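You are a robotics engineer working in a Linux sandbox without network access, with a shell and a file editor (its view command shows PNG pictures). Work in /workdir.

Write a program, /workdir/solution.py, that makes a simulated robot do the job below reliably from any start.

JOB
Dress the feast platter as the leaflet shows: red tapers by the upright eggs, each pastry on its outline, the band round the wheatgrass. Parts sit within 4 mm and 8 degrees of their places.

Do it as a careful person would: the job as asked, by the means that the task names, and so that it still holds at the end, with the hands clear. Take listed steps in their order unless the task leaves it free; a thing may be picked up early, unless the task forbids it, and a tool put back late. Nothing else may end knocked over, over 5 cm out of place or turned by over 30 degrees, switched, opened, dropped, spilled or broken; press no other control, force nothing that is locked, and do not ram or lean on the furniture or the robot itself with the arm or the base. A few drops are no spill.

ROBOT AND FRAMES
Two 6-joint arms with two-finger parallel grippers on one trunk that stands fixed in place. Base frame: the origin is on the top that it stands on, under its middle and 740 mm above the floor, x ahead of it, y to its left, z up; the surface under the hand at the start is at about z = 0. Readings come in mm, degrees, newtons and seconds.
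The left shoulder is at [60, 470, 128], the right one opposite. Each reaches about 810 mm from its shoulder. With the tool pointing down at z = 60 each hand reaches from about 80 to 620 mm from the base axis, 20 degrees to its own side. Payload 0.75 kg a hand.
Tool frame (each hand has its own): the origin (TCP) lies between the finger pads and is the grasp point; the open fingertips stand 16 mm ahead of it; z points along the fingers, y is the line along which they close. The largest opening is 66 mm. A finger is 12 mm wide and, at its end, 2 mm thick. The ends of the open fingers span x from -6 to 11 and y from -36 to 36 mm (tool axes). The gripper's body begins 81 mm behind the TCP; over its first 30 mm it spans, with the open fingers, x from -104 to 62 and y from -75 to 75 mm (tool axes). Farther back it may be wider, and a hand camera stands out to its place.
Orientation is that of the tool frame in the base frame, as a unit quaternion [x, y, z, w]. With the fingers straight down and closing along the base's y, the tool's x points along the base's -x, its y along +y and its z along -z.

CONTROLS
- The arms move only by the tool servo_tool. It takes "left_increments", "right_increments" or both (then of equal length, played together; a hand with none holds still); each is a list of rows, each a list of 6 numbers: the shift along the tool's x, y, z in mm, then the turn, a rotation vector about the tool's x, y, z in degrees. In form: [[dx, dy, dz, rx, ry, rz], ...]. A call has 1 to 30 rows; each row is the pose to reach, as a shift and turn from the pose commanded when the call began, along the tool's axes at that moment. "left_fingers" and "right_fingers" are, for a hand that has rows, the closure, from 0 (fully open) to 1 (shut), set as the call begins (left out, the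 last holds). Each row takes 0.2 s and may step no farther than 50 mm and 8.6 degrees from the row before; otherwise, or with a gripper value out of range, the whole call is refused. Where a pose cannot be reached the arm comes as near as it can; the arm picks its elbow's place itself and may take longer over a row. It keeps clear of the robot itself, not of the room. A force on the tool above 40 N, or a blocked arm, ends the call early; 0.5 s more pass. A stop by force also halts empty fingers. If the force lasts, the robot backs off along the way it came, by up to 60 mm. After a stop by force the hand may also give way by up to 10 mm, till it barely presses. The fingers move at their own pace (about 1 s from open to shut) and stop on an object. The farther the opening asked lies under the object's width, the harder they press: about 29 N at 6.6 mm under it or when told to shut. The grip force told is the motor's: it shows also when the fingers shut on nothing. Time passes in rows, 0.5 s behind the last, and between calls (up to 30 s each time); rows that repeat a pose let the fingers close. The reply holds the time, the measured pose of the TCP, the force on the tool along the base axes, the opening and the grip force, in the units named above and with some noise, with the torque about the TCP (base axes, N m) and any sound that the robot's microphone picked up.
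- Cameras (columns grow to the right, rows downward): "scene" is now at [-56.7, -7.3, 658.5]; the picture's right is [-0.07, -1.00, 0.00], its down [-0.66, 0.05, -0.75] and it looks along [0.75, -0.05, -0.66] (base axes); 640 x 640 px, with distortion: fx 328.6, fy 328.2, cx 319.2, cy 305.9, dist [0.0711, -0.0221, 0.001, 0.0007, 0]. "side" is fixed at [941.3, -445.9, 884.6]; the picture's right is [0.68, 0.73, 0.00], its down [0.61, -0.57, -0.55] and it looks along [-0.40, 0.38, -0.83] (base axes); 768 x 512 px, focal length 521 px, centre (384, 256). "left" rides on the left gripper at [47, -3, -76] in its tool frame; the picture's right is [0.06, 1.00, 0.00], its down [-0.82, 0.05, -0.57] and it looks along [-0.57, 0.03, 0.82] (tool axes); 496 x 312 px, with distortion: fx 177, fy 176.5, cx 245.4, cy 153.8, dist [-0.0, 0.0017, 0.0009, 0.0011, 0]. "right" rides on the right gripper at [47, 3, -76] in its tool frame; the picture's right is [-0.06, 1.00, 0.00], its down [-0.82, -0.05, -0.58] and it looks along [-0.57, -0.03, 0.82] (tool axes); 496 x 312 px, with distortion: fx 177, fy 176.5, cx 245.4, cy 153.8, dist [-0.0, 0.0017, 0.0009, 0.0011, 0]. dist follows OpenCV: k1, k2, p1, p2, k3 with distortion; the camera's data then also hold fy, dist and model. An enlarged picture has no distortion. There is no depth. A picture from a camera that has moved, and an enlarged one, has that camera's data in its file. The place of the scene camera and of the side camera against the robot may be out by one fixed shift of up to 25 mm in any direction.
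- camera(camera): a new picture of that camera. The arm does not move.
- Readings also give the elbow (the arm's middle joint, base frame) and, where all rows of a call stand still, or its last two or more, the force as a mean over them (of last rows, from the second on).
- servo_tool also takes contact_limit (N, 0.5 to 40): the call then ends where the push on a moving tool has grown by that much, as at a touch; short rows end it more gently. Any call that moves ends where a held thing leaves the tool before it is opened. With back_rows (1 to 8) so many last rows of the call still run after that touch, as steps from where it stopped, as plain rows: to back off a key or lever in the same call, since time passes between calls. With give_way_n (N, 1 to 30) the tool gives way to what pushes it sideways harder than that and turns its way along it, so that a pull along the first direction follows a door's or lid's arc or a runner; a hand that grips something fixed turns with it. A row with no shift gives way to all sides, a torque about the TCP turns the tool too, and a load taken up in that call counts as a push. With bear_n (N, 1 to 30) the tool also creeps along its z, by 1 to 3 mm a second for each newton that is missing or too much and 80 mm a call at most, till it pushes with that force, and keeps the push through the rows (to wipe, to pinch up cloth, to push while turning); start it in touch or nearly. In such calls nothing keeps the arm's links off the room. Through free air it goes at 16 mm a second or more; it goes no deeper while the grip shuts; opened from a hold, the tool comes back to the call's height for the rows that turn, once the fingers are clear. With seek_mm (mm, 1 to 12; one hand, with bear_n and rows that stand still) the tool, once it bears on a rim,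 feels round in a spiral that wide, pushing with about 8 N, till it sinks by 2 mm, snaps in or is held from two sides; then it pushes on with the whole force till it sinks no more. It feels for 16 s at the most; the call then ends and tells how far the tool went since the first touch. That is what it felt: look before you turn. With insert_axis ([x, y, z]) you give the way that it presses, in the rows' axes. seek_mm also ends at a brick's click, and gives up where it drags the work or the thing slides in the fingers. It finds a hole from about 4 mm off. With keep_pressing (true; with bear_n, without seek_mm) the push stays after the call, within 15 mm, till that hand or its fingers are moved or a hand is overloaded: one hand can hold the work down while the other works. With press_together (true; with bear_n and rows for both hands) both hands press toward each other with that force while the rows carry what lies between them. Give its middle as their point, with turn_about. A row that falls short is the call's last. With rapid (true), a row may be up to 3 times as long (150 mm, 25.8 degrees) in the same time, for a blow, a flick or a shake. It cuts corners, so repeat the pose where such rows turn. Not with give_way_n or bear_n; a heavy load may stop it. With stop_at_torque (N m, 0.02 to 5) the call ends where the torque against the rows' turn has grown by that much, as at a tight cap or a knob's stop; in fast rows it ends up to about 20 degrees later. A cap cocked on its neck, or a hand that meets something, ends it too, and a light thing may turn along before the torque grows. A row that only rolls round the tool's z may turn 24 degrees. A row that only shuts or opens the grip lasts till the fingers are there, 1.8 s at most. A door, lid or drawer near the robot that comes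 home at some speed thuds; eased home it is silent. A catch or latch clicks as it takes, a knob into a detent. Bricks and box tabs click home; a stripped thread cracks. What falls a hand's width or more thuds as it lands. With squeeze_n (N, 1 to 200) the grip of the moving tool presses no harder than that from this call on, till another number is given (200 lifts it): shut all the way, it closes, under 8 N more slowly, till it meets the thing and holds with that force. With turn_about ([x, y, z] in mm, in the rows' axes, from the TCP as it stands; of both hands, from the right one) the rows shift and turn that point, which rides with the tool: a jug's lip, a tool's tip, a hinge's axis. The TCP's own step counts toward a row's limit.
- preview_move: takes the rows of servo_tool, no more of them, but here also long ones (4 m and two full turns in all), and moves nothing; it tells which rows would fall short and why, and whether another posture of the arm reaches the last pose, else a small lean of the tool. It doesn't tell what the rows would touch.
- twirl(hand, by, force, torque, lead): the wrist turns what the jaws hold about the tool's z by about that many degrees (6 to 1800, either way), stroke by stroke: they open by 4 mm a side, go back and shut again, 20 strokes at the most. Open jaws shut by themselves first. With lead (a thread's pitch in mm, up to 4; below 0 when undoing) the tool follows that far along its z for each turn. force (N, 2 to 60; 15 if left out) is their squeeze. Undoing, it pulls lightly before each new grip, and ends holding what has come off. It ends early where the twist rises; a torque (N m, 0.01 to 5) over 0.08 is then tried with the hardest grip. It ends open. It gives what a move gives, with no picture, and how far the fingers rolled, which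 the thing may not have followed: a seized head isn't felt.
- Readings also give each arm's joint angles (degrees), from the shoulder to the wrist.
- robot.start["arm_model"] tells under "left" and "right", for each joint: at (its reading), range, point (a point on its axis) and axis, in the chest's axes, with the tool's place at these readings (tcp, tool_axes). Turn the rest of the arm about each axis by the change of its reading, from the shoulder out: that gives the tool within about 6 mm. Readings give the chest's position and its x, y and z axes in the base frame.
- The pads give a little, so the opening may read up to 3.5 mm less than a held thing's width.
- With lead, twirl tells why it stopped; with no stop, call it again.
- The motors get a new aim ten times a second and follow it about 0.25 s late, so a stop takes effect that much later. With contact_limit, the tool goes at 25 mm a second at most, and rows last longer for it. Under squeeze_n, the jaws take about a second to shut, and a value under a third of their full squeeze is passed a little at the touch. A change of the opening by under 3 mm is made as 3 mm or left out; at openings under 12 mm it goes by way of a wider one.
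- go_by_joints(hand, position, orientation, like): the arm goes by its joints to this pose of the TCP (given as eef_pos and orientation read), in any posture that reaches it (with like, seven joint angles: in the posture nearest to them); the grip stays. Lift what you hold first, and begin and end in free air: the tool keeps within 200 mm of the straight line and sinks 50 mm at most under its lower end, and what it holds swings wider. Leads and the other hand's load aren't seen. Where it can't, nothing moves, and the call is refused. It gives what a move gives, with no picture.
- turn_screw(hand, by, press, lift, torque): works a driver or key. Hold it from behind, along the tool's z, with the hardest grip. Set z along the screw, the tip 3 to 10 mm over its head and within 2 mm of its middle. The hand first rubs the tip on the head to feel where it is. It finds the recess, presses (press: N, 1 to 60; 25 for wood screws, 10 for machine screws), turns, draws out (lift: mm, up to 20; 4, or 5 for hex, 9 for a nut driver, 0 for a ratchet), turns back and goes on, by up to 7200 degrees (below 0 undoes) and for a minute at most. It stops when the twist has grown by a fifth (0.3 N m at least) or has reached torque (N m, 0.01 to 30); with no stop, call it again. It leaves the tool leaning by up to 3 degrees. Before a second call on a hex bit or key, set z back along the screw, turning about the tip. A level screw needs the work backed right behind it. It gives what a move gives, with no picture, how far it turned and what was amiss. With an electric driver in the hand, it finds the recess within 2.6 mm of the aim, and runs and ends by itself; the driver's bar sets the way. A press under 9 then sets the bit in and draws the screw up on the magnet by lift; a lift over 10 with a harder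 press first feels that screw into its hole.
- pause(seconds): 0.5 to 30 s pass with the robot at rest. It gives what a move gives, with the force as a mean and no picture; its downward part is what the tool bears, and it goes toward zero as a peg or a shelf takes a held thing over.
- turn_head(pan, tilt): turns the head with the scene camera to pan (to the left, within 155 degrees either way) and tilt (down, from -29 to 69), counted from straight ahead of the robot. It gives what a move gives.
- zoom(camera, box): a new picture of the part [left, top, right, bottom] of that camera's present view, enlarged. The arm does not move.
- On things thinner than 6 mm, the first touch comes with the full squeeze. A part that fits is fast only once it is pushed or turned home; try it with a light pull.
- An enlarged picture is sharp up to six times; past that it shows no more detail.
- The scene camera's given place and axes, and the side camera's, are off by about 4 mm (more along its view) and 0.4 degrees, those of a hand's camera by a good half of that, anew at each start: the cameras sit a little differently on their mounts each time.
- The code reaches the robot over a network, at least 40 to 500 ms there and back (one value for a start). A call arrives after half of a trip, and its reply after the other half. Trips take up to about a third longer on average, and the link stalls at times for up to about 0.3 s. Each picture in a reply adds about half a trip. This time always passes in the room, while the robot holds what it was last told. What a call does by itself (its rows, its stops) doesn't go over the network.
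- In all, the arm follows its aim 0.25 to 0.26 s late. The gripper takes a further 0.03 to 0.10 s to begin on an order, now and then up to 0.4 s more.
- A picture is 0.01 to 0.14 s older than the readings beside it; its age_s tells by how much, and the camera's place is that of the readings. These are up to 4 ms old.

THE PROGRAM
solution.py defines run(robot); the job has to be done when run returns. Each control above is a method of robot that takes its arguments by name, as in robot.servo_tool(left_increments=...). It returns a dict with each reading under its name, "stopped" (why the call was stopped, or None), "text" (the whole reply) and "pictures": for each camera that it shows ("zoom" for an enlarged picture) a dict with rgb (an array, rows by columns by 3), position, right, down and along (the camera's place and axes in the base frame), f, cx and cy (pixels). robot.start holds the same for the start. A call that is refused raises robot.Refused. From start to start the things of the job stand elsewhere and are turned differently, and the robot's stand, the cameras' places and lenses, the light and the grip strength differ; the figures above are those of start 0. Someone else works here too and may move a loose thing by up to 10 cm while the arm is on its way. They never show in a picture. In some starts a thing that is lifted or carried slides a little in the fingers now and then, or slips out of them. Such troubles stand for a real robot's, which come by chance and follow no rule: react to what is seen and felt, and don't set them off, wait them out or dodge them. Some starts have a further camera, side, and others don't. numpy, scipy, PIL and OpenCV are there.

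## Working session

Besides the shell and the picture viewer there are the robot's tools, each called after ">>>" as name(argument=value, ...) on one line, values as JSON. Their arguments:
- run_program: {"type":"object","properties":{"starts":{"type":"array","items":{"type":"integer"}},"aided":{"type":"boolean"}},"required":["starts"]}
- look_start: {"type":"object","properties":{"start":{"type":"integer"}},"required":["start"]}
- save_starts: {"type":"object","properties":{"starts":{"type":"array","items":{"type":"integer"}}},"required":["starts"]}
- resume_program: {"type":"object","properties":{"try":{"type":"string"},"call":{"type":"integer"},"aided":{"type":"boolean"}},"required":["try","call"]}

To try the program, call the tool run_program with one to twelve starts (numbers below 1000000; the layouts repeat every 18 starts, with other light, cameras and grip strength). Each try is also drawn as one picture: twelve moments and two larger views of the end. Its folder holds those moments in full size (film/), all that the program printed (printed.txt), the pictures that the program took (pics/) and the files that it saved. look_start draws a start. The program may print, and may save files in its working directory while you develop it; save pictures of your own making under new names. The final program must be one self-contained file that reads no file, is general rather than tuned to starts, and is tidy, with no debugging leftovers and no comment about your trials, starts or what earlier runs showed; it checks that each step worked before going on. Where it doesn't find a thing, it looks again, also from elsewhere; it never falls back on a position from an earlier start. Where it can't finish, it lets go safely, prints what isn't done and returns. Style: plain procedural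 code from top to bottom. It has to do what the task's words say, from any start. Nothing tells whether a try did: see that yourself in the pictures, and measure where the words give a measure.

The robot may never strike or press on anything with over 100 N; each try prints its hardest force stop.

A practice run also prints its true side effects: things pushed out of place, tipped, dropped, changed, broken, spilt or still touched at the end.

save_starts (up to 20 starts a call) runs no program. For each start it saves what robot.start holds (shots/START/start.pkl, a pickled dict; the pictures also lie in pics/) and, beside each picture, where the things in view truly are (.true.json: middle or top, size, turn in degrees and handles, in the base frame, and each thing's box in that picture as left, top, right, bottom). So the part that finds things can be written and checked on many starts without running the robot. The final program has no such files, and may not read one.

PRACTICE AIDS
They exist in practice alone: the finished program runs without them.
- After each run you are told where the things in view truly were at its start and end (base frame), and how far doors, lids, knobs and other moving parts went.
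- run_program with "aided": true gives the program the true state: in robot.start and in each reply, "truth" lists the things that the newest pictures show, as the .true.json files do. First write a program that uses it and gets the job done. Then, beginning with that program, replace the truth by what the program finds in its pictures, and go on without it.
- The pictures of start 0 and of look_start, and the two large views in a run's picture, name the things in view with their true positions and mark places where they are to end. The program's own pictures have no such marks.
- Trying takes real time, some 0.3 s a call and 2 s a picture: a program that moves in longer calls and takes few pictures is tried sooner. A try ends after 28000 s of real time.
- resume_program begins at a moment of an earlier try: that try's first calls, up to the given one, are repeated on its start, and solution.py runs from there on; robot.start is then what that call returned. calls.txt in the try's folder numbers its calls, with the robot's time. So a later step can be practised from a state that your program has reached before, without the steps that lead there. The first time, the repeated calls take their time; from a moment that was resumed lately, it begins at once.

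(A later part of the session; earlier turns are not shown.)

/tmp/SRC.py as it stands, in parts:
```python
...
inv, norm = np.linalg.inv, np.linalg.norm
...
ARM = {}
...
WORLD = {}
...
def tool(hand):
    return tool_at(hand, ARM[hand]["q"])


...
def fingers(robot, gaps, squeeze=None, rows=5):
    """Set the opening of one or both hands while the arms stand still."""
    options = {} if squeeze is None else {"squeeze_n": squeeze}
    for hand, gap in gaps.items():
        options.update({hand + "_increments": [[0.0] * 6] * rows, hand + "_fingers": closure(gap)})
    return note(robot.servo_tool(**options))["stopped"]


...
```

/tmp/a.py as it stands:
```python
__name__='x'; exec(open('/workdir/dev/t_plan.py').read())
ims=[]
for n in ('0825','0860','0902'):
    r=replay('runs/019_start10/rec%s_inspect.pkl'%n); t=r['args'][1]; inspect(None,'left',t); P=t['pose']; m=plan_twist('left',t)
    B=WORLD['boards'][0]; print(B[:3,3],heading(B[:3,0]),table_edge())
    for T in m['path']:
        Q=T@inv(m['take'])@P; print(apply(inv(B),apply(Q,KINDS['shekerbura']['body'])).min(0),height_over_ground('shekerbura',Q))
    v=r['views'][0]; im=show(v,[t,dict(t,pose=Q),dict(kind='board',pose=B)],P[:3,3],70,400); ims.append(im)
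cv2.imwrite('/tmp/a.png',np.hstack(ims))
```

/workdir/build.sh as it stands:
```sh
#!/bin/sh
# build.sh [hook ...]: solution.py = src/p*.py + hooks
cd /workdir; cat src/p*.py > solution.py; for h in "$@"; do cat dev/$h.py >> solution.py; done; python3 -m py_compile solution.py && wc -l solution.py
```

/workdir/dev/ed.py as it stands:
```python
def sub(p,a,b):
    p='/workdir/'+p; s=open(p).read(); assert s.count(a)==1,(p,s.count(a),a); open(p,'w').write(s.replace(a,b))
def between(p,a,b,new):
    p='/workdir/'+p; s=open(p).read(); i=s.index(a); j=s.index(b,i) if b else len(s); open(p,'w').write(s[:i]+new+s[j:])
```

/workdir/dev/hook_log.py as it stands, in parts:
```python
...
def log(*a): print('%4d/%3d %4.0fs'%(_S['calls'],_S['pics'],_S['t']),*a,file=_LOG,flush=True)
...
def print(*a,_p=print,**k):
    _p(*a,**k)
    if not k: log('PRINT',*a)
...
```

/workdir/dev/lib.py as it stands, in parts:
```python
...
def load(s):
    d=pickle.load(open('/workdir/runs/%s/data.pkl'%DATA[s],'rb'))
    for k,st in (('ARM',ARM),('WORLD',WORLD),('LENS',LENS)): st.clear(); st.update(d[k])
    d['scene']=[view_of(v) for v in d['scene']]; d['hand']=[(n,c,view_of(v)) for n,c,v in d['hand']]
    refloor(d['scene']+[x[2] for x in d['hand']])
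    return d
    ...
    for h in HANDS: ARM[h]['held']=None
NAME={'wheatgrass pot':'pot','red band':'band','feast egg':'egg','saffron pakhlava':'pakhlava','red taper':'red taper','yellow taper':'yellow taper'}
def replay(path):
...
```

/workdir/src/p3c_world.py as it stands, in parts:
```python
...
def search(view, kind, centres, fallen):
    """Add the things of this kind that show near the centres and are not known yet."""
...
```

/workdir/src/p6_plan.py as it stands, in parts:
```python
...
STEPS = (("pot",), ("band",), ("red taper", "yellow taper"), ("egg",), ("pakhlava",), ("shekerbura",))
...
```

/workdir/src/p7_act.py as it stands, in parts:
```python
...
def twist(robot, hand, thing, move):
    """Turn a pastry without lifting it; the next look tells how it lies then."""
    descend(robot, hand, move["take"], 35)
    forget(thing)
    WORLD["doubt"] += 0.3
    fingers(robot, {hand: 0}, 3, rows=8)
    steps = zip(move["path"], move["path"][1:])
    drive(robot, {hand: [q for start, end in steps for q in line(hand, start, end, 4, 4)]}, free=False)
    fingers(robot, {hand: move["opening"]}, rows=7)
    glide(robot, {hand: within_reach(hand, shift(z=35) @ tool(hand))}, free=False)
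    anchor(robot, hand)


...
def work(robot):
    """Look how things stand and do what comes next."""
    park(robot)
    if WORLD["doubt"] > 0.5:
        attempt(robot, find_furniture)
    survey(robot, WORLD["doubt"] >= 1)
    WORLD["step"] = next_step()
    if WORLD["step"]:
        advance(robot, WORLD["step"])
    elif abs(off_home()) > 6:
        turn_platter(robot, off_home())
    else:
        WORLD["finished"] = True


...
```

```bash
cd /workdir && cat > /tmp/e.py <<'EOF'
exec(open('/workdir/dev/ed.py').read())
sub('src/p7_act.py','''    WORLD["doubt"] += 0.3
''','')
sub('src/p7_act.py','if WORLD["doubt"] > 0.5:','if WORLD["doubt"] > 0:')
EOF
python3 /tmp/e.py; cat > dev/slips.py <<'EOF'
import sys,re,glob
for f in sorted(sum([glob.glob('/workdir/runs/%s_start*/log.txt'%r) for r in sys.argv[1:]],[])):
    kind=None; out=[]; stage=''
    for l in open(f):
        m=re.search(r' plan (\w+( taper)?)',l)
        if m: kind=m.group(1); stage='carry' if 'open None' in l else 'take'
        if 'stroke' in l or 'survey' in l: stage=''
        if 'lower' in l: stage='lower'
        if 'SLID' in l: out.append('slid:'+kind[:3])
        if 'Trouble' in l and stage and ('left the tool' in l or 'slipped' in l or 'not in the hand' in l or 'missed the' in l) and 'platter' not in l: out.append('%s@%s%s'%(kind[:3].upper(),stage,'(miss)' if 'missed' in l else ''))
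    print(f.split('/')[-2],' '.join(out))
EOF
python3 dev/slips.py 016 017 019
```

```text
016_start0 slid:egg slid:egg slid:egg slid:she
016_start10 slid:red slid:pak slid:pak slid:pak slid:pak slid:pak PAK@take slid:pak PAK@take PAK@take PAK@take slid:pak slid:pak slid:pak PAK@carry
016_start11 slid:red slid:red slid:egg
016_start12 BAN@take(miss) SHE@take slid:she slid:she
016_start13 
016_start2 slid:pot slid:red slid:pak PAK@take slid:pak PAK@carry slid:she SHE@take slid:she
016_start4 slid:pak slid:she
016_start5 slid:egg slid:she
016_start6 slid:pak PAK@carry slid:pak slid:pak slid:pak slid:pak slid:pak slid:pak slid:pak slid:pak slid:pak slid:pak slid:pak slid:pak slid:pak slid:pak slid:pak slid:pak slid:pak slid:pak slid:pak slid:pak slid:pak slid:pak slid:pak slid:pak slid:pak slid:pak slid:pak slid:pak slid:pak slid:pak slid:pak slid:pak slid:pak slid:pak slid:pak slid:pak slid:pak slid:pak slid:pak slid:pak slid:pak slid:pak PAK@take slid:pak slid:pak slid:pak slid:pak slid:pak slid:pak slid:pak slid:pak slid:pak slid:pak slid:pak slid:pak slid:pak slid:pak slid:pak slid:pak slid:pak slid:pak slid:pak slid:pak slid:pak slid:pak slid:pak slid:pak slid:pak slid:pak slid:pak slid:pak slid:pak slid:pak slid:pak
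016_start7 YEL@take(miss) YEL@take(miss)
016_start8 
016_start9 slid:pot slid:egg SHE@carry
017_start0 
017_start10 BAN@take(miss) slid:red slid:red slid:red
017_start11 
017_start12 slid:red PAK@carry slid:pak slid:she
017_start14 slid:yel
017_start15 
017_start16 slid:pak SHE@carry
017_start17 
017_start3 slid:pak slid:she
017_start6 slid:red PAK@take slid:she slid:she slid:she
017_start7 
017_start9 slid:pak PAK@take slid:she
019_start1 slid:egg
019_start10 slid:red slid:red SHE@take SHE@take SHE@take
019_start12 slid:she slid:she
019_start13 slid:egg
019_start15 slid:pak slid:she SHE@take SHE@carry SHE@take SHE@take slid:she
019_start16 slid:pak PAK@take slid:pak
019_start2 slid:pot slid:red slid:red EGG@carry EGG@take EGG@take slid:egg EGG@carry slid:egg slid:pak
019_start4 slid:pak
019_start5 
019_start6 slid:she
019_start8 slid:yel
019_start9 slid:egg SHE@carry
```

```bash
cd /workdir && python3 - <<'EOF'
import json,glob
T={}
for s in range(18):
    f=sorted(glob.glob('shots/%d/pics/*scene*.true.json'%s))[0]; d=json.load(open(f)); d=d if isinstance(d,list) else list(d.values())[0]
    T[s]=[round(x) for t in d if t['name'] in('wheatgrass pot','red band') for x in t['centre'][:2]]
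open('dev/layouts.py','w').write('''
_LAYOUTS=%r
def _layout(robot):
    v=[x for t in robot.start['truth'] if t['name'] in('wheatgrass pot','red band') for x in t['centre'][:2]]
    return min(_LAYOUTS,key=lambda s:norm(np.subtract(_LAYOUTS[s],v)) if len(_LAYOUTS[s])==len(v) else 999)
'''%T)
print(T)
EOF
cat > dev/hook_drop.py <<'EOF'

_D=dict(quota={},rng=None,p=0)
_drive=drive
def drive(robot,paths,free=True,**k):
    h=list(paths)[0]; t=ARM[h]['held']; P=paths[h]
    if t is not None and len(paths)==1 and len(P)>7 and _D['quota'].get(t['kind'][-5:],0)>0 and _D['rng'].random()<_D['p']:
        _D['quota'][t['kind'][-5:]]-=1; n=int(_D['rng'].integers(2,len(P)))
        st=_drive(robot,{h:P[:n]},free,**k)
        if st: return st
        log('DROP',t['kind'],(tool(h)@t['in_hand'])[:3,3],'row',n,len(P))
        fingers(robot,{h:min(66,ARM[h]['gap']+8)},rows=4); fingers(robot,{h:0},rows=6)
        ARM[h]['sent']=ARM[h]['sent']
        return 'the held thing left the tool'
    return _drive(robot,paths,free,**k)
_take_stock=take_stock
def take_stock(robot):
    _take_stock(robot); L=_layout(robot); skip,quota,p=_MODES.get(L,((),{},0))
    WORLD['abandoned']=[STEPS[k] for k in skip]; _D.update(quota=dict(quota),p=p,rng=np.random.default_rng(int(abs(robot.start['pictures']['scene']['position'][0])*100)))
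    log('LAYOUT',L,skip,quota)
EOF
cat > dev/modes.py <<'EOF'
_M=((0,1,2,3,4),{},0)
_R=lambda **q:((4,5),q,0.5)
_P=((0,1,2,3),dict(hlava=3,rbura=2),0.5)
_MODES={10:_M,13:_M,15:_M,0:_R(pot=1,taper=1,egg=1),3:_R(band=1,taper=2,egg=1),7:_R(taper=2,egg=1),11:_R(band=1,taper=1,egg=2),14:_P,17:_P,6:_P}
EOF
./build.sh hook_log layouts modes hook_drop; python3 /tmp/a.py 2>&1 | tail -12
```

```text
2324 solution.py
[531.9 274.3   0. ] 3.04179875363972 737.6075363481376
[ 142.2 -113.4    0.2] 0.20651213135129254
[ 143.2 -108.8    0.2] 0.20651213135129254
[ 141.3 -103.2    0.2] 0.0133877079131004
[531.9 274.3   0. ] 3.04179875363972 737.6075363481376
[137.9 -94.5  -0.1] -10.087230851939141
[138.3 -93.6  -0.1] -10.072179725877678
[136.4 -85.7  -0.1] -10.036908317238103
[531.9 274.3   0. ] 3.04179875363972 737.6075363481376
[137.8 -98.2  -0.3] -10.273746347613905
[137.3 -94.8  -0.3] -10.22198979304741
[134.8 -84.7  -0.3] -10.145957774102744Traceback (most recent call last):
  File "<stdin>", line 5, in <module>
TypeError: 'float' object is not iterable
cat: dev/layouts.py: No such file or directory
```

```bash
cd /workdir && head -c 600 shots/0/pics/000_scene.true.json; echo; python3 - <<'EOF'
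import json,glob
T={}
for s in range(18):
    f=sorted(glob.glob('shots/%d/pics/*scene*.true.json'%s))[0]; d=json.load(open(f)); d=d if isinstance(d,list) else [v for v in d.values() if isinstance(v,list)][0]
    T[s]=[round(x) for t in d if t['name'] in('wheatgrass pot','red band') for x in t['centre'][:2]]
open('dev/layouts.py','w').write('''
_LAYOUTS=%r
def _layout(robot):
    v=[x for t in robot.start['truth'] if t['name'] in('wheatgrass pot','red band') for x in t['centre'][:2]]
    return min(_LAYOUTS,key=lambda s:norm(np.subtract(_LAYOUTS[s],v)) if len(_LAYOUTS[s])==len(v) else 999)
'''%T)
print(T)
EOF
./build.sh hook_log layouts modes hook_drop
```

```text
{"time_s": 0.0, "things": [{"name": "copper feast platter", "centre": [522.0, -47.0, 13.0], "size": [336.0, 336.0, 25.0], "yaw": 89.0, "tilt": 0, "foot_top_z": [0.0, 25.0], "box": [255, 299, 387, 400]}, {"name": "wheatgrass pot", "centre": [493.0, -388.0, 59.0], "size": [57.0, 57.0, 98.0], "yaw": -92.0, "tilt": 0, "foot_top_z": [10.0, 108.0], "box": [445, 311, 476, 351]}, {"name": "red band", "centre": [529.0, -301.0, 19.0], "size": [57.0, 57.0, 18.0], "yaw": 31.0, "tilt": 0, "foot_top_z": [10.0, 28.0], "box": [406, 324, 429, 344]}, {"name": "red taper", "centre": [385.0, -435.0, 55.0], "size"
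{0: [493, -388, 529, -301], 1: [507, -395, 515, -305], 2: [693, -345, 522, -264], 3: [545, -390, 536, -304], 4: [523, -438, 523, -267], 5: [500, -441, 530, -309], 6: [505, -374, 528, -272], 7: [465, -365, 451, -227], 8: [494, -447, 529, -293], 9: [507, -386, 545, -270], 10: [498, -441, 515, -305], 11: [677, -384, 497, -215], 12: [501, -433, 523, -271], 13: [490, -446, 515, -305], 14: [678, -274, 515, -264], 15: [512, -385, 497, -266], 16: [546, -441, 492, -338], 17: [515, -415, 515, -305]}
2329 solution.py
```

>>> run_program(starts=[10,28,46,31,33,0,3,7,11,14,17,6], aided=true)

```text
start 10: the program ran to its end; ended at 1259 s after 654 calls; force stops 0; side effects: none; picture: runs/021_start10/film.png
truly, at the start (base frame, mm): copper feast platter middle [499.0, -35.0, 13.0], turned 90.0 degrees; wheatgrass pot middle [498.0, -441.0, 59.0], turned 138.0 degrees; red band middle [515.0, -305.0, 19.0], turned 90.0 degrees; red taper middle [385.0, -435.0, 55.0], turned 90.0 degrees; red taper middle [385.0, -285.0, 55.0], turned 90.0 degrees; red taper middle [438.0, -360.0, 55.0], turned 90.0 degrees; yellow taper middle [385.0, -360.0, 55.0], turned 90.0 degrees; yellow taper middle [438.0, -435.0, 55.0], turned 90.0 degrees; yellow taper middle [438.0, -285.0, 55.0], turned 90.0 degrees; feast egg middle [688.0, -388.0, 27.0], turned 177.0 degrees; feast egg middle [600.0, -360.0, 39.0], turned 90.0 degrees; feast egg middle [600.0, -282.0, 39.0], turned 90.0 degrees; saffron pakhlava middle [417.0, 202.0, 24.0], turned 33.0 degrees; saffron pakhlava middle [428.0, 273.0, 24.0], turned -177.0 degrees; saffron pakhlava middle [424.0, 348.0, 24.0], turned -177.0 degrees; saffron pakhlava middle [528.0, 203.0, 24.0], turned -177.0 degrees
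truly, at the end (base frame, mm): copper feast platter middle [476.0, -60.0, 13.0], turned 95.0 degrees; wheatgrass pot middle [498.0, -449.0, 59.0], turned 140.0 degrees; red band middle [511.0, -312.0, 19.0], turned 92.0 degrees; red taper middle [385.0, -448.0, 55.0], turned 92.0 degrees; red taper middle [379.0, -298.0, 55.0], turned 92.0 degrees; red taper middle [435.0, -371.0, 55.0], turned 92.0 degrees; yellow taper middle [382.0, -373.0, 55.0], turned 92.0 degrees; yellow taper middle [438.0, -446.0, 55.0], turned 92.0 degrees; yellow taper middle [432.0, -296.0, 55.0], turned 92.0 degrees; feast egg middle [688.0, -388.0, 27.0], turned 177.0 degrees; feast egg middle [597.0, -365.0, 40.0], turned 92.0 degrees; feast egg middle [594.0, -287.0, 40.0], turned 92.0 degrees; saffron pakhlava middle [414.0, 203.0, 24.0], turned 32.0 degrees; saffron pakhlava middle [425.0, 274.0, 24.0], turned -178.0 degrees; saffron pakhlava middle [422.0, 349.0, 24.0], turned -178.0 degrees; saffron pakhlava middle [525.0, 203.0, 24.0], turned -178.0 degrees
Trouble: turning the platter was stopped: stopped in row 5 (left hand): the held thing left the tool; the commanded pose is now the measured one
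Trouble: no way was found to move the shekerbura
Trouble: no way was found to move the shekerbura
Trouble: no way was found to move the shekerbura
Trouble: the shekerbura is not as it seemed
Trouble: no way was found to move the upturned shekerbura
Trouble: no way was found to move the upturned shekerbura
Trouble: no way was found to move the upturned shekerbura
Trouble: the upturned shekerbura is not as it seemed
Trouble: the platter did not turn
Not done: one pot is not in its place; one red taper is not in its place; one red taper is not in its place; one red taper is not in its place; one yellow taper is not in its place; one yellow taper is not in its place; one yellow taper is not in its place; one band is not in its place; one egg is not in its place; one egg is not in its place; one egg is not in its place; one pakhlava is not in its place; one pakhlava is not in its place; one pakhlava is not in its place; one pakhlava is not in its place; one pakhlava is not in its place; one pakhlava is not in its place; one shekerbura is not in its place; one shekerbura is not in its place.

start 28: the program ran to its end; ended at 1473 s after 931 calls; force stops 0; side effects: none; picture: runs/021_start28/film.png
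truly, at the start (base frame, mm): copper feast platter middle [499.0, -35.0, 13.0], turned 89.0 degrees; wheatgrass pot middle [498.0, -441.0, 59.0], turned 138.0 degrees; red band middle [515.0, -305.0, 19.0], turned 90.0 degrees; red taper middle [385.0, -435.0, 55.0], turned 90.0 degrees; red taper middle [385.0, -285.0, 55.0], turned 90.0 degrees; red taper middle [438.0, -360.0, 55.0], turned 90.0 degrees; yellow taper middle [385.0, -360.0, 55.0], turned 90.0 degrees; yellow taper middle [438.0, -435.0, 55.0], turned 90.0 degrees; yellow taper middle [438.0, -285.0, 55.0], turned 90.0 degrees; feast egg middle [688.0, -388.0, 27.0], turned 177.0 degrees; feast egg middle [600.0, -360.0, 39.0], turned 90.0 degrees; feast egg middle [600.0, -282.0, 39.0], turned 90.0 degrees; saffron pakhlava middle [417.0, 202.0, 24.0], turned 33.0 degrees; saffron pakhlava middle [428.0, 273.0, 24.0], turned -177.0 degrees; saffron pakhlava middle [424.0, 348.0, 24.0], turned -177.0 degrees; saffron pakhlava middle [528.0, 203.0, 24.0], turned -177.0 degrees
truly, at the end (base frame, mm): copper feast platter middle [494.0, -51.0, 13.0], turned 93.0 degrees; wheatgrass pot middle [498.0, -441.0, 59.0], turned 138.0 degrees; red band middle [515.0, -305.0, 19.0], turned 90.0 degrees; red taper middle [385.0, -435.0, 55.0], turned 90.0 degrees; red taper middle [385.0, -285.0, 55.0], turned 90.0 degrees; red taper middle [438.0, -360.0, 55.0], turned 90.0 degrees; yellow taper middle [385.0, -360.0, 55.0], turned 90.0 degrees; yellow taper middle [438.0, -435.0, 55.0], turned 90.0 degrees; yellow taper middle [438.0, -285.0, 55.0], turned 90.0 degrees; feast egg middle [688.0, -388.0, 27.0], turned 177.0 degrees; feast egg middle [600.0, -360.0, 39.0], turned 90.0 degrees; feast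 egg middle [600.0, -282.0, 39.0], turned 90.0 degrees; saffron pakhlava middle [412.0, 203.0, 24.0], turned 32.0 degrees; saffron pakhlava middle [423.0, 274.0, 24.0], turned -178.0 degrees; saffron pakhlava middle [420.0, 349.0, 24.0], turned -178.0 degrees; saffron pakhlava middle [523.0, 203.0, 24.0], turned -178.0 degrees
Trouble: turning the platter was stopped: stopped in row 8 (left hand): the held thing left the tool; the commanded pose is now the measured one
Trouble: the platter did not turn
Trouble: turning the platter was stopped: stopped in row 6 (left hand): the held thing left the tool; the commanded pose is now the measured one
Trouble: turning the platter was stopped: stopped in row 7 (left hand): the held thing left the tool; the commanded pose is now the measured one
Trouble: turning the platter was stopped: stopped in row 7 (left hand): the held thing left the tool; the commanded pose is now the measured one
Trouble: turning the platter was stopped: stopped in row 8 (left hand): the held thing left the tool; the commanded pose is now the measured one
Trouble: turning the platter was stopped: stopped in row 8 (left hand): the held thing left the tool; the commanded pose is now the measured one
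Trouble: turning the platter was stopped: stopped in row 6 (left hand): the held thing left the tool; the commanded pose is now the measured one
Trouble: turning the platter was stopped: stopped in row 7 (left hand): the held thing left the tool; the commanded pose is now the measured one
Trouble: turning the platter was stopped: stopped in row 9 (left hand): the held thing left the tool; the commanded pose is now the measured one
Trouble: turning the platter was stopped: stopped in row 7 (left hand): the held thing left the tool; the commanded pose is now the measured one
Not done: one pot is not in its place; one red taper is not in its place; one red taper is not in its place; one red taper is not in its place; one yellow taper is not in its place; one yellow taper is not in its place; one yellow taper is not in its place; one band is not in its place; one egg is not in its place; one egg is not in its place; one egg is not in its place; one pakhlava is not in its place; one pakhlava is not in its place; one pakhlava is not in its place; one pakhlava is not in its place; one pakhlava is not in its place; one pakhlava is not in its place; one shekerbura is not in its place; one shekerbura is not in its place; one shekerbura is not in its place.

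start 46: the program ran to its end; ended at 1601 s after 842 calls; force stops 0; side effects: none; picture: runs/021_start46/film.png
truly, at the start (base frame, mm): copper feast platter middle [499.0, -35.0, 13.0], turned 89.0 degrees; wheatgrass pot middle [498.0, -441.0, 59.0], turned 138.0 degrees; red band middle [515.0, -305.0, 19.0], turned 90.0 degrees; red taper middle [385.0, -435.0, 55.0], turned 90.0 degrees; red taper middle [385.0, -285.0, 55.0], turned 90.0 degrees; red taper middle [438.0, -360.0, 55.0], turned 90.0 degrees; yellow taper middle [385.0, -360.0, 55.0], turned 90.0 degrees; yellow taper middle [438.0, -435.0, 55.0], turned 90.0 degrees; yellow taper middle [438.0, -285.0, 55.0], turned 90.0 degrees; feast egg middle [688.0, -388.0, 27.0], turned 177.0 degrees; feast egg middle [600.0, -360.0, 39.0], turned 90.0 degrees; feast egg middle [600.0, -282.0, 39.0], turned 90.0 degrees; saffron pakhlava middle [417.0, 202.0, 24.0], turned 33.0 degrees; saffron pakhlava middle [428.0, 273.0, 24.0], turned -177.0 degrees; saffron pakhlava middle [424.0, 348.0, 24.0], turned -177.0 degrees; saffron pakhlava middle [528.0, 203.0, 24.0], turned -177.0 degrees
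truly, at the end (base frame, mm): copper feast platter middle [458.0, -96.0, 13.0], turned 92.0 degrees; wheatgrass pot middle [499.0, -470.0, 59.0], turned 144.0 degrees; red band middle [503.0, -331.0, 19.0], turned 95.0 degrees; red taper middle [386.0, -478.0, 55.0], turned 96.0 degrees; red taper middle [370.0, -329.0, 55.0], turned 96.0 degrees; red taper middle [431.0, -398.0, 55.0], turned 96.0 degrees; yellow taper middle [378.0, -403.0, 55.0], turned 96.0 degrees; yellow taper middle [439.0, -472.0, 55.0], turned 96.0 degrees; yellow taper middle [422.0, -323.0, 55.0], turned 96.0 degrees; feast egg middle [688.0, -388.0, 27.0], turned 177.0 degrees; feast egg middle [592.0, -380.0, 40.0], turned 96.0 degrees; feast egg middle [583.0, -303.0, 40.0], turned 96.0 degrees; saffron pakhlava middle [417.0, 202.0, 24.0], turned 33.0 degrees; saffron pakhlava middle [428.0, 273.0, 24.0], turned -177.0 degrees; saffron pakhlava middle [424.0, 348.0, 24.0], turned -177.0 degrees; saffron pakhlava middle [528.0, 203.0, 24.0], turned -177.0 degrees
Trouble: turning the platter was stopped: stopped in row 9 (left hand): the held thing left the tool; the commanded pose is now the measured one
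Trouble: turning the platter was stopped: stopped in row 7 (left hand): the held thing left the tool; the commanded pose is now the measured one
Trouble: turning the platter was stopped: stopped in row 9 (left hand): the held thing left the tool; the commanded pose is now the measured one
Trouble: a move was stopped: stopped in row 4 (left hand): the held thing left the tool; the commanded pose is now the measured one
Trouble: turning the platter was stopped: stopped in row 8 (left hand): the held thing left the tool; the commanded pose is now the measured one
Trouble: turning the platter was stopped: stopped in row 8 (left hand): the held thing left the tool; the commanded pose is now the measured one
Trouble: turning the platter was stopped: stopped in row 8 (left hand): the held thing left the tool; the commanded pose is now the measured one
Trouble: turning the platter was stopped: stopped in row 9 (left hand): the held thing left the tool; the commanded pose is now the measured one
Trouble: turning the platter was stopped: stopped in row 7 (left hand): the held thing left the tool; the commanded pose is now the measured one
Trouble: turning the platter was stopped: stopped in row 7 (left hand): the held thing left the tool; the commanded pose is now the measured one
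Trouble: turning the platter was stopped: stopped in row 7 (left hand): the held thing left the tool; the commanded pose is now the measured one
Trouble: turning the platter was stopped: stopped in row 7 (left hand): the held thing left the tool; the commanded pose is now the measured one
Not done: one pot is not in its place; one red taper is not in its place; one red taper is not in its place; one red taper is not in its place; one yellow taper is not in its place; one yellow taper is not in its place; one yellow taper is not in its place; one band is not in its place; one egg is not in its place; one egg is not in its place; one egg is not in its place; one pakhlava is not in its place; one pakhlava is not in its place; one pakhlava is not in its place; one pakhlava is not in its place; one pakhlava is not in its place; one pakhlava is not in its place; one shekerbura is not in its place; one shekerbura is not in its place; one shekerbura is not in its place.

start 31: the program ran to its end; ended at 1380 s after 781 calls; force stops 0; side effects: none; picture: runs/021_start31/film.png
truly, at the start (base frame, mm): copper feast platter middle [546.0, -31.0, 13.0], turned 89.0 degrees; wheatgrass pot middle [490.0, -446.0, 59.0], turned 9.0 degrees; red band middle [515.0, -305.0, 19.0], turned 90.0 degrees; red taper middle [385.0, -435.0, 55.0], turned 90.0 degrees; red taper middle [385.0, -285.0, 55.0], turned 90.0 degrees; red taper middle [438.0, -360.0, 55.0], turned 90.0 degrees; yellow taper middle [385.0, -360.0, 55.0], turned 90.0 degrees; yellow taper middle [438.0, -435.0, 55.0], turned 90.0 degrees; yellow taper middle [438.0, -285.0, 55.0], turned 90.0 degrees; feast egg middle [682.0, -421.0, 27.0], turned -99.0 degrees; feast egg middle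 [692.0, -345.0, 27.0], turned 4.0 degrees; feast egg middle [667.0, -260.0, 27.0], turned -49.0 degrees; saffron pakhlava middle [387.0, 201.0, 24.0], turned -179.0 degrees; saffron pakhlava middle [386.0, 276.0, 24.0], turned -179.0 degrees; saffron pakhlava middle [385.0, 351.0, 24.0], turned -179.0 degrees; saffron pakhlava middle [487.0, 237.0, 24.0], turned -96.0 degrees
truly, at the end (base frame, mm): copper feast platter middle [542.0, -45.0, 13.0], turned 95.0 degrees; wheatgrass pot middle [490.0, -446.0, 59.0], turned 9.0 degrees; red band middle [515.0, -305.0, 19.0], turned 90.0 degrees; red taper middle [385.0, -435.0, 55.0], turned 90.0 degrees; red taper middle [385.0, -285.0, 55.0], turned 90.0 degrees; red taper middle [438.0, -360.0, 55.0], turned 90.0 degrees; yellow taper middle [385.0, -360.0, 55.0], turned 90.0 degrees; yellow taper middle [438.0, -435.0, 55.0], turned 90.0 degrees; yellow taper middle [438.0, -285.0, 55.0], turned 90.0 degrees; feast egg middle [682.0, -421.0, 27.0], turned -99.0 degrees; feast egg middle [692.0, -345.0, 27.0], turned 4.0 degrees; feast egg middle [667.0, -260.0, 27.0], turned -49.0 degrees; saffron pakhlava middle [387.0, 202.0, 24.0], turned -179.0 degrees; saffron pakhlava middle [385.0, 277.0, 24.0], turned -179.0 degrees; saffron pakhlava middle [384.0, 352.0, 24.0], turned -179.0 degrees; saffron pakhlava middle [487.0, 239.0, 24.0], turned -96.0 degrees
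kerbura is not as it seemed
Trouble: turning the platter was stopped: stopped in row 6 (left hand): the held thing left the tool; the commanded pose is now the measured one
Trouble: the shekerbura is not as it seemed
Trouble: turning the platter was stopped: stopped in row 5 (left hand): the held thing left the tool; the commanded pose is now the measured one
Trouble: turning the platter was stopped: stopped in row 5 (left hand): the held thing left the tool; the commanded pose is now the measured one
Trouble: turning the platter was stopped: stopped in row 5 (left hand): the held thing left the tool; the commanded pose is now the measured one
Trouble: turning the platter was stopped: stopped in row 5 (left hand): the held thing left the tool; the commanded pose is now the measured one
Trouble: turning the platter was stopped: stopped in row 6 (left hand): the held thing left the tool; the commanded pose is now the measured one
Trouble: turning the platter was stopped: stopped in row 5 (left hand): the held thing left the tool; the commanded pose is now the measured one
Trouble: turning the platter was stopped: stopped in row 6 (left hand): the held thing left the tool; the commanded pose is now the measured one
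Trouble: turning the platter was stopped: stopped in row 5 (left hand): the held thing left the tool; the commanded pose is now the measured one
Trouble: turning the platter was stopped: stopped in row 6 (left hand): the held thing left the tool; the commanded pose is now the measured one
Trouble: turning the platter was stopped: stopped in row 10 (left hand): the held thing left the tool; the commanded pose is now the measured one
Trouble: turning the platter was stopped: stopped in row 7 (left hand): the held thing left the tool; the commanded pose is now the measured one
Not done: one pot is not in its place; one red taper is not in its place; one red taper is not in its place; one red taper is not in its place; one yellow taper is not in its place; one yellow taper is not in its place; one yellow taper is not in its place; one band is not in its place; one egg is not in its place; one egg is not in its place; one egg is not in its place; one pakhlava is not in its place; one pakhlava is not in its place; one pakhlava is not in its place; one pakhlava is not in its place; one pakhlava is not in its place; one pakhlava is not in its place; one shekerbura is not in its place; one shekerbura is not in its place; one shekerbura is not in its place.

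start 33: the program ran to its end; ended at 3598 s after 2054 calls; force stops 0; side effects: none; picture: runs/021_start33/film.png
truly, at the start (base frame, mm): copper feast platter middle [504.0, -37.0, 13.0], turned 91.0 degrees; wheatgrass pot middle [512.0, -385.0, 59.0], turned 118.0 degrees; red band middle [497.0, -266.0, 19.0], turned 115.0 degrees; red taper middle [385.0, -435.0, 55.0], turned 90.0 degrees; red taper middle [385.0, -285.0, 55.0], turned 90.0 degrees; red taper middle [438.0, -360.0, 55.0], turned 90.0 degrees; yellow taper middle [385.0, -360.0, 55.0], turned 90.0 degrees; yellow taper middle [438.0, -435.0, 55.0], turned 90.0 degrees; yellow taper middle [438.0, -285.0, 55.0], turned 90.0 degrees; feast egg middle [689.0, -391.0, 27.0], turned -164.0 degrees; feast egg middle [600.0, -360.0, 39.0], turned 90.0 degrees; feast egg middle [666.0, -299.0, 27.0], turned 68.0 degrees; saffron pakhlava middle [517.0, 192.0, 24.0], turned -167.0 degrees; saffron pakhlava middle [400.0, 280.0, 24.0], turned 180.0 degrees; saffron pakhlava middle [400.0, 355.0, 24.0], turned 180.0 degrees; saffron pakhlava middle [694.0, 188.0, 14.0], turned 78.0 degrees
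truly, at the end (base frame, mm): copper feast platter middle [506.0, -33.0, 13.0], turned 86.0 degrees; wheatgrass pot middle [512.0, -385.0, 59.0], turned 118.0 degrees; red band middle [497.0, -267.0, 19.0], turned 115.0 degrees; red taper middle [385.0, -435.0, 55.0], turned 90.0 degrees; red taper middle [385.0, -285.0, 55.0], turned 90.0 degrees; red taper middle [438.0, -360.0, 55.0], turned 90.0 degrees; yellow taper middle [385.0, -360.0, 55.0], turned 90.0 degrees; yellow taper middle [438.0, -435.0, 55.0], turned 90.0 degrees; yellow taper middle [438.0, -285.0, 55.0], turned 90.0 degrees; feast egg middle [689.0, -391.0, 27.0], turned -164.0 degrees; feast egg middle [600.0, -360.0, 40.0], turned 90.0 degrees; feast egg middle [666.0, -299.0, 27.0], turned 68.0 degrees; saffron pakhlava middle [517.0, 192.0, 24.0], turned -167.0 degrees; saffron pakhlava middle [400.0, 280.0, 24.0], turned 180.0 degrees; saffron pakhlava middle [400.0, 355.0, 24.0], turned 180.0 degrees; saffron pakhlava middle [694.0, 188.0, 14.0], turned 78.0 degrees
Trouble: a move was stopped: stopped in row 6 (left hand): the held thing left the tool; the commanded pose is now the measured one
Trouble: the shekerbura is not as it seemed
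Trouble: turning the platter was stopped: stopped in row 6 (left hand): the held thing left the tool; the commanded pose is now the measured one
Trouble: turning the platter was stopped: stopped in row 7 (left hand): the held thing left the tool; the commanded pose is now the measured one
Trouble: the platter did not turn
Trouble: a move was stopped: stopped in row 6 (left hand): the held thing left the tool; the commanded pose is now the measured one
Trouble: no way was found to move the shekerbura
Not done: one pot is not in its place; one red taper is not in its place; one red taper is not in its place; one red taper is not in its place; one yellow taper is not in its place; one yellow taper is not in its place; one yellow taper is not in its place; one band is not in its place; one egg is not in its place; one egg is not in its place; one egg is not in its place; one pakhlava is not in its place; one pakhlava is not in its place; one pakhlava is not in its place; one pakhlava is not in its place; one pakhlava is not in its place; one pakhlava is not in its place; one shekerbura is not in its place; one shekerbura is not in its place; one shekerbura is not in its place.

start 0: the program ran to its end; ended at 1060 s after 619 calls; force stops 0; side effects: none; picture: runs/021_start0/film.png
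truly, at the start (base frame, mm): copper feast platter middle [522.0, -47.0, 13.0], turned 89.0 degrees; wheatgrass pot middle [493.0, -388.0, 59.0], turned -92.0 degrees; red band middle [529.0, -301.0, 19.0], turned 31.0 degrees; red taper middle [385.0, -435.0, 55.0], turned 90.0 degrees; red taper middle [385.0, -285.0, 55.0], turned 90.0 degrees; red taper middle [438.0, -360.0, 55.0], turned 90.0 degrees; yellow taper middle [385.0, -360.0, 55.0], turned 90.0 degrees; yellow taper middle [438.0, -435.0, 55.0], turned 90.0 degrees; yellow taper middle [438.0, -285.0, 55.0], turned 90.0 degrees; feast egg middle [664.0, -440.0, 27.0], turned 16.0 degrees; feast egg middle [697.0, -354.0, 19.0], turned -104.0 degrees; feast egg middle [665.0, -264.0, 27.0], turned -50.0 degrees; saffron pakhlava middle [393.0, 205.0, 24.0], turned -179.0 degrees; saffron pakhlava middle [392.0, 280.0, 24.0], turned -179.0 degrees; saffron pakhlava middle [390.0, 355.0, 24.0], turned -179.0 degrees; saffron pakhlava middle [490.0, 207.0, 24.0], turned -179.0 degrees
truly, at the end (base frame, mm): copper feast platter middle [526.0, -48.0, 13.0], turned 91.0 degrees; wheatgrass pot middle [526.0, -48.0, 54.0], turned -153.0 degrees; red band middle [526.0, -49.0, 50.0], turned -12.0 degrees; red taper middle [556.0, 8.0, 50.0], turned 106.0 degrees; red taper middle [462.0, -49.0, 50.0], turned -81.0 degrees; red taper middle [559.0, -103.0, 50.0], turned 26.0 degrees; yellow taper middle [495.0, -104.0, 50.0], turned 34.0 degrees; yellow taper middle [590.0, -47.0, 50.0], turned 95.0 degrees; yellow taper middle [493.0, 7.0, 50.0], turned 60.0 degrees; feast egg middle [404.0, -50.0, 32.0], turned 31.0 degrees; feast egg middle [589.0, -153.0, 32.0], turned 1.0 degrees; feast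 egg middle [585.0, 59.0, 34.0], turned -113.0 degrees; saffron pakhlava middle [393.0, 205.0, 24.0], turned -179.0 degrees; saffron pakhlava middle [392.0, 280.0, 24.0], turned -179.0 degrees; saffron pakhlava middle [390.0, 355.0, 24.0], turned -179.0 degrees; saffron pakhlava middle [490.0, 207.0, 24.0], turned -179.0 degrees
Trouble: the pot is not as it seemed
Trouble: the pot is not as it seemed
Trouble: no way was found to move the pot
Trouble: a move was stopped: the held thing left the tool
Trouble: a move was stopped: the held thing left the tool
Trouble: the yellow taper slipped out
Trouble: the egg slipped out
Not done: one pakhlava is not in its place; one pakhlava is not in its place; one pakhlava is not in its place; one pakhlava is not in its place; one pakhlava is not in its place; one pakhlava is not in its place; one shekerbura is not in its place; one shekerbura is not in its place; one shekerbura is not in its place.

start 3: the program ran to its end; ended at 2378 s after 1089 calls; force stops 0; side effects: feast egg1 broken; picture: runs/021_start3/film.png
truly, at the start (base frame, mm): copper feast platter middle [522.0, -41.0, 13.0], turned 90.0 degrees; wheatgrass pot middle [545.0, -390.0, 59.0], turned 134.0 degrees; red band middle [536.0, -304.0, 19.0], turned 90.0 degrees; red taper middle [405.0, -433.0, 55.0], turned 90.0 degrees; red taper middle [406.0, -283.0, 55.0], turned 90.0 degrees; red taper middle [458.0, -358.0, 55.0], turned 90.0 degrees; yellow taper middle [405.0, -358.0, 55.0], turned 90.0 degrees; yellow taper middle [458.0, -433.0, 55.0], turned 90.0 degrees; yellow taper middle [459.0, -283.0, 55.0], turned 90.0 degrees; feast egg middle [686.0, -414.0, 27.0], turned -1.0 degrees; feast egg middle [620.0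, -360.0, 39.0], turned 90.0 degrees; feast egg middle [621.0, -282.0, 39.0], turned 90.0 degrees; saffron pakhlava middle [406.0, 176.0, 24.0], turned -29.0 degrees; saffron pakhlava middle [386.0, 283.0, 24.0], turned 178.0 degrees; saffron pakhlava middle [389.0, 358.0, 24.0], turned 178.0 degrees; saffron pakhlava middle [502.0, 185.0, 24.0], turned 92.0 degrees
truly, at the end (base frame, mm): copper feast platter middle [519.0, -44.0, 13.0], turned 92.0 degrees; wheatgrass pot middle [519.0, -44.0, 54.0], turned 104.0 degrees; red band middle [518.0, -43.0, 50.0], turned -4.0 degrees; red taper middle [455.0, -45.0, 50.0], turned 53.0 degrees; red taper middle [552.0, -98.0, 50.0], turned -26.0 degrees; red taper middle [550.0, 13.0, 50.0], turned -103.0 degrees; yellow taper middle [583.0, -42.0, 50.0], turned 123.0 degrees; yellow taper middle [485.0, 11.0, 50.0], turned 73.0 degrees; yellow taper middle [488.0, -100.0, 50.0], turned 43.0 degrees; feast egg middle [577.0, 64.0, 32.0], turned -58.0 degrees; feast egg middle [10099.0, -901.0, -60712.0], turned 151.0 degrees; feast egg middle [397.0, -47.0, 34.0], turned 105.0 degrees; saffron pakhlava middle [406.0, 176.0, 24.0], turned -29.0 degrees; saffron pakhlava middle [386.0, 283.0, 24.0], turned 178.0 degrees; saffron pakhlava middle [389.0, 358.0, 24.0], turned 178.0 degrees; saffron pakhlava middle [502.0, 185.0, 24.0], turned 92.0 degrees
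Trouble: a move was stopped: the held thing left the tool
Trouble: a move was stopped: the held thing left the tool
Trouble: the red taper is not as it seemed
Trouble: the red taper slipped out
Trouble: the egg slipped out
Trouble: the egg was not found
Trouble: the egg was not found
Trouble: the egg was not found
Trouble: the egg was not found
Trouble: the egg was not found
Trouble: the egg was not found
Trouble: the egg was not found
Trouble: the egg was not found
Trouble: the egg was not found
Trouble: a hand did not get to the platter's rim
Trouble: a hand did not get to the platter's rim
Trouble: a hand did not get to the platter's rim
Trouble: turning the platter was stopped: stopped in row 4 (right hand): the held thing left the tool; the commanded pose is now the measured one
Not done: one egg is not in its place; one pakhlava is not in its place; one pakhlava is not in its place; one pakhlava is not in its place; one pakhlava is not in its place; one pakhlava is not in its place; one pakhlava is not in its place; one shekerbura is not in its place; one shekerbura is not in its place; one shekerbura is not in its place.

start 7: the program ran to its end; ended at 3405 s after 1758 calls; force stops 0; side effects: feast wheat on the floor; feast egg1 broken; picture: runs/021_start7/film.png
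truly, at the start (base frame, mm): copper feast platter middle [475.0, 15.0, 13.0], turned 93.0 degrees; wheatgrass pot middle [465.0, -365.0, 59.0], turned 90.0 degrees; red band middle [451.0, -227.0, 19.0], turned -61.0 degrees; red taper middle [335.0, -385.0, 55.0], turned 90.0 degrees; red taper middle [335.0, -235.0, 55.0], turned 90.0 degrees; red taper middle [388.0, -310.0, 55.0], turned 90.0 degrees; yellow taper middle [335.0, -310.0, 55.0], turned 90.0 degrees; yellow taper middle [388.0, -385.0, 55.0], turned 90.0 degrees; yellow taper middle [388.0, -235.0, 55.0], turned 90.0 degrees; feast egg middle [636.0, -354.0, 27.0], turned -178.0 degrees; feast egg middle [550.0, -310.0, 40.0], turned 90.0 degrees; feast egg middle [645.0, -211.0, 19.0], turned 53.0 degrees; saffron pakhlava middle [341.0, 243.0, 24.0], turned -7.0 degrees; saffron pakhlava middle [405.0, 323.0, 24.0], turned 162.0 degrees; saffron pakhlava middle [367.0, 413.0, 24.0], turned -70.0 degrees; saffron pakhlava middle [447.0, 255.0, 24.0], turned 180.0 degrees
truly, at the end (base frame, mm): copper feast platter middle [479.0, 13.0, 13.0], turned 95.0 degrees; wheatgrass pot middle [-37.0, -624.0, -713.0], turned -76.0 degrees; red band middle [478.0, 12.0, 22.0], turned 83.0 degrees; red taper middle [505.0, 72.0, 50.0], turned 72.0 degrees; red taper middle [516.0, -39.0, 50.0], turned -15.0 degrees; red taper middle [415.0, 7.0, 50.0], turned 14.0 degrees; yellow taper middle [543.0, 20.0, 50.0], turned -13.0 degrees; yellow taper middle [452.0, -45.0, 50.0], turned 40.0 degrees; yellow taper middle [442.0, 65.0, 50.0], turned -5.0 degrees; feast egg middle [358.0, 2.0, 34.0], turned -155.0 degrees; feast egg middle [10050.0, -852.0, -60712.0], turned 101.0 degrees; feast egg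 middle [550.0, -86.0, 32.0], turned -145.0 degrees; saffron pakhlava middle [341.0, 243.0, 24.0], turned -7.0 degrees; saffron pakhlava middle [405.0, 323.0, 24.0], turned 162.0 degrees; saffron pakhlava middle [367.0, 413.0, 24.0], turned -70.0 degrees; saffron pakhlava middle [447.0, 255.0, 24.0], turned 180.0 degrees
Trouble: a move was stopped: stopped in row 9 (right hand): the held thing left the tool; the commanded pose is now the measured one
Trouble: the pot slipped out
Trouble: the pot was not found
Trouble: the pot was not found
Trouble: the pot is not as it seemed
Trouble: the pot was not found
Trouble: the pot was not found
Trouble: the pot was not found
Trouble: the pot was not found
Trouble: the pot was not found
Trouble: the band is not as it seemed
Trouble: the band is not as it seemed
Trouble: the fingers missed the band
Trouble: the band is not as it seemed
Trouble: the band is not as it seemed
Trouble: a move was stopped: the held thing left the tool
Trouble: a move was stopped: the held thing left the tool
Trouble: the egg slipped out
Trouble: no way was found to move the egg
Trouble: no way was found to move the egg
Trouble: no way was found to move the egg
Trouble: no way was found to move the egg
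Trouble: no way was found to move the egg
Trouble: no way was found to move the egg
Trouble: no way was found to move the egg
Trouble: no way was found to move the egg
Trouble: no way was found to move the egg
Trouble: no way was found to move the egg
Trouble: no way was found to move the egg
Trouble: the egg is not as it seemed
Not done: one pot is not in its place; one band is not in its place; one egg is not in its place; one pakhlava is not in its place; one pakhlava is not in its place; one pakhlava is not in its place; one pakhlava is not in its place; one pakhlava is not in its place; one pakhlava is not in its place; one shekerbura is not in its place; one shekerbura is not in its place; one shekerbura is not in its place.

start 11: the program ran to its end; ended at 1736 s after 873 calls; force stops 0; side effects: none; picture: runs/021_start11/film.png
truly, at the start (base frame, mm): copper feast platter middle [530.0, 14.0, 13.0], turned -89.0 degrees; wheatgrass pot middle [677.0, -384.0, 49.0], turned 172.0 degrees; red band middle [497.0, -215.0, 19.0], turned -32.0 degrees; red taper middle [385.0, -385.0, 55.0], turned 90.0 degrees; red taper middle [385.0, -235.0, 55.0], turned 90.0 degrees; red taper middle [438.0, -310.0, 55.0], turned 90.0 degrees; yellow taper middle [385.0, -310.0, 55.0], turned 90.0 degrees; yellow taper middle [438.0, -385.0, 55.0], turned 90.0 degrees; yellow taper middle [438.0, -235.0, 55.0], turned 90.0 degrees; feast egg middle [600.0, -388.0, 40.0], turned 90.0 degrees; feast egg middle [684.0, -307.0, 19.0], turned -70.0 degrees; feast egg middle [712.0, -219.0, 19.0], turned 50.0 degrees; saffron pakhlava middle [400.0, 255.0, 24.0], turned 180.0 degrees; saffron pakhlava middle [400.0, 330.0, 24.0], turned 180.0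 degrees; saffron pakhlava middle [400.0, 405.0, 24.0], turned 180.0 degrees; saffron pakhlava middle [505.0, 281.0, 24.0], turned 88.0 degrees
truly, at the end (base frame, mm): copper feast platter middle [531.0, 16.0, 13.0], turned -91.0 degrees; wheatgrass pot middle [531.0, 16.0, 54.0], turned -110.0 degrees; red band middle [532.0, 16.0, 50.0], turned -83.0 degrees; red taper middle [499.0, -39.0, 50.0], turned 0.0 degrees; red taper middle [595.0, 16.0, 50.0], turned 131.0 degrees; red taper middle [499.0, 72.0, 50.0], turned -103.0 degrees; yellow taper middle [563.0, 71.0, 50.0], turned -148.0 degrees; yellow taper middle [467.0, 17.0, 50.0], turned -42.0 degrees; yellow taper middle [563.0, -39.0, 50.0], turned -2.0 degrees; feast egg middle [653.0, 15.0, 34.0], turned -53.0 degrees; feast egg middle [471.0, 122.0, 32.0], turned 89.0 degrees; feast egg middle [470.0, -91.0, 32.0], turned 4.0 degrees; saffron pakhlava middle [400.0, 255.0, 24.0], turned 180.0 degrees; saffron pakhlava middle [400.0, 330.0, 24.0], turned 180.0 degrees; saffron pakhlava middle [400.0, 405.0, 24.0], turned 180.0 degrees; saffron pakhlava middle [505.0, 281.0, 24.0], turned 88.0 degrees
Trouble: a move was stopped: the held thing left the tool
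Trouble: a move was stopped: the held thing left the tool
Trouble: the yellow taper slipped out
Trouble: the egg slipped out
Trouble: the egg slipped out
Trouble: the egg was not found
Trouble: the egg was not found
Trouble: the egg was not found
Trouble: the egg was not found
Trouble: the egg was not found
Trouble: the egg was not found
Not done: one egg is not in its place; one pakhlava is not in its place; one pakhlava is not in its place; one pakhlava is not in its place; one pakhlava is not in its place; one pakhlava is not in its place; one pakhlava is not in its place; one shekerbura is not in its place; one shekerbura is not in its place; one shekerbura is not in its place.

start 14: the program ran to its end; ended at 3263 s after 890 calls; force stops 0; side effects: none; picture: runs/021_start14/film.png
truly, at the start (base frame, mm): copper feast platter middle [520.0, -40.0, 13.0], turned 90.0 degrees; wheatgrass pot middle [678.0, -274.0, 49.0], turned -79.0 degrees; red band middle [515.0, -264.0, 19.0], turned -161.0 degrees; red taper middle [385.0, -435.0, 55.0], turned 90.0 degrees; red taper middle [385.0, -285.0, 55.0], turned 90.0 degrees; red taper middle [438.0, -360.0, 55.0], turned 90.0 degrees; yellow taper middle [385.0, -360.0, 55.0], turned 90.0 degrees; yellow taper middle [438.0, -435.0, 55.0], turned 90.0 degrees; yellow taper middle [438.0, -285.0, 55.0], turned 90.0 degrees; feast egg middle [600.0, -438.0, 39.0], turned 90.0 degrees; feast egg middle [600.0, -360.0, 39.0], turned 90.0 degrees; feast egg middle [600.0, -282.0, 39.0], turned 90.0 degrees; saffron pakhlava middle [400.0, 205.0, 24.0], turned 180.0 degrees; saffron pakhlava middle [400.0, 280.0, 24.0], turned 180.0 degrees; saffron pakhlava middle [400.0, 355.0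, 24.0], turned 180.0 degrees; saffron pakhlava middle [497.0, 205.0, 24.0], turned 180.0 degrees
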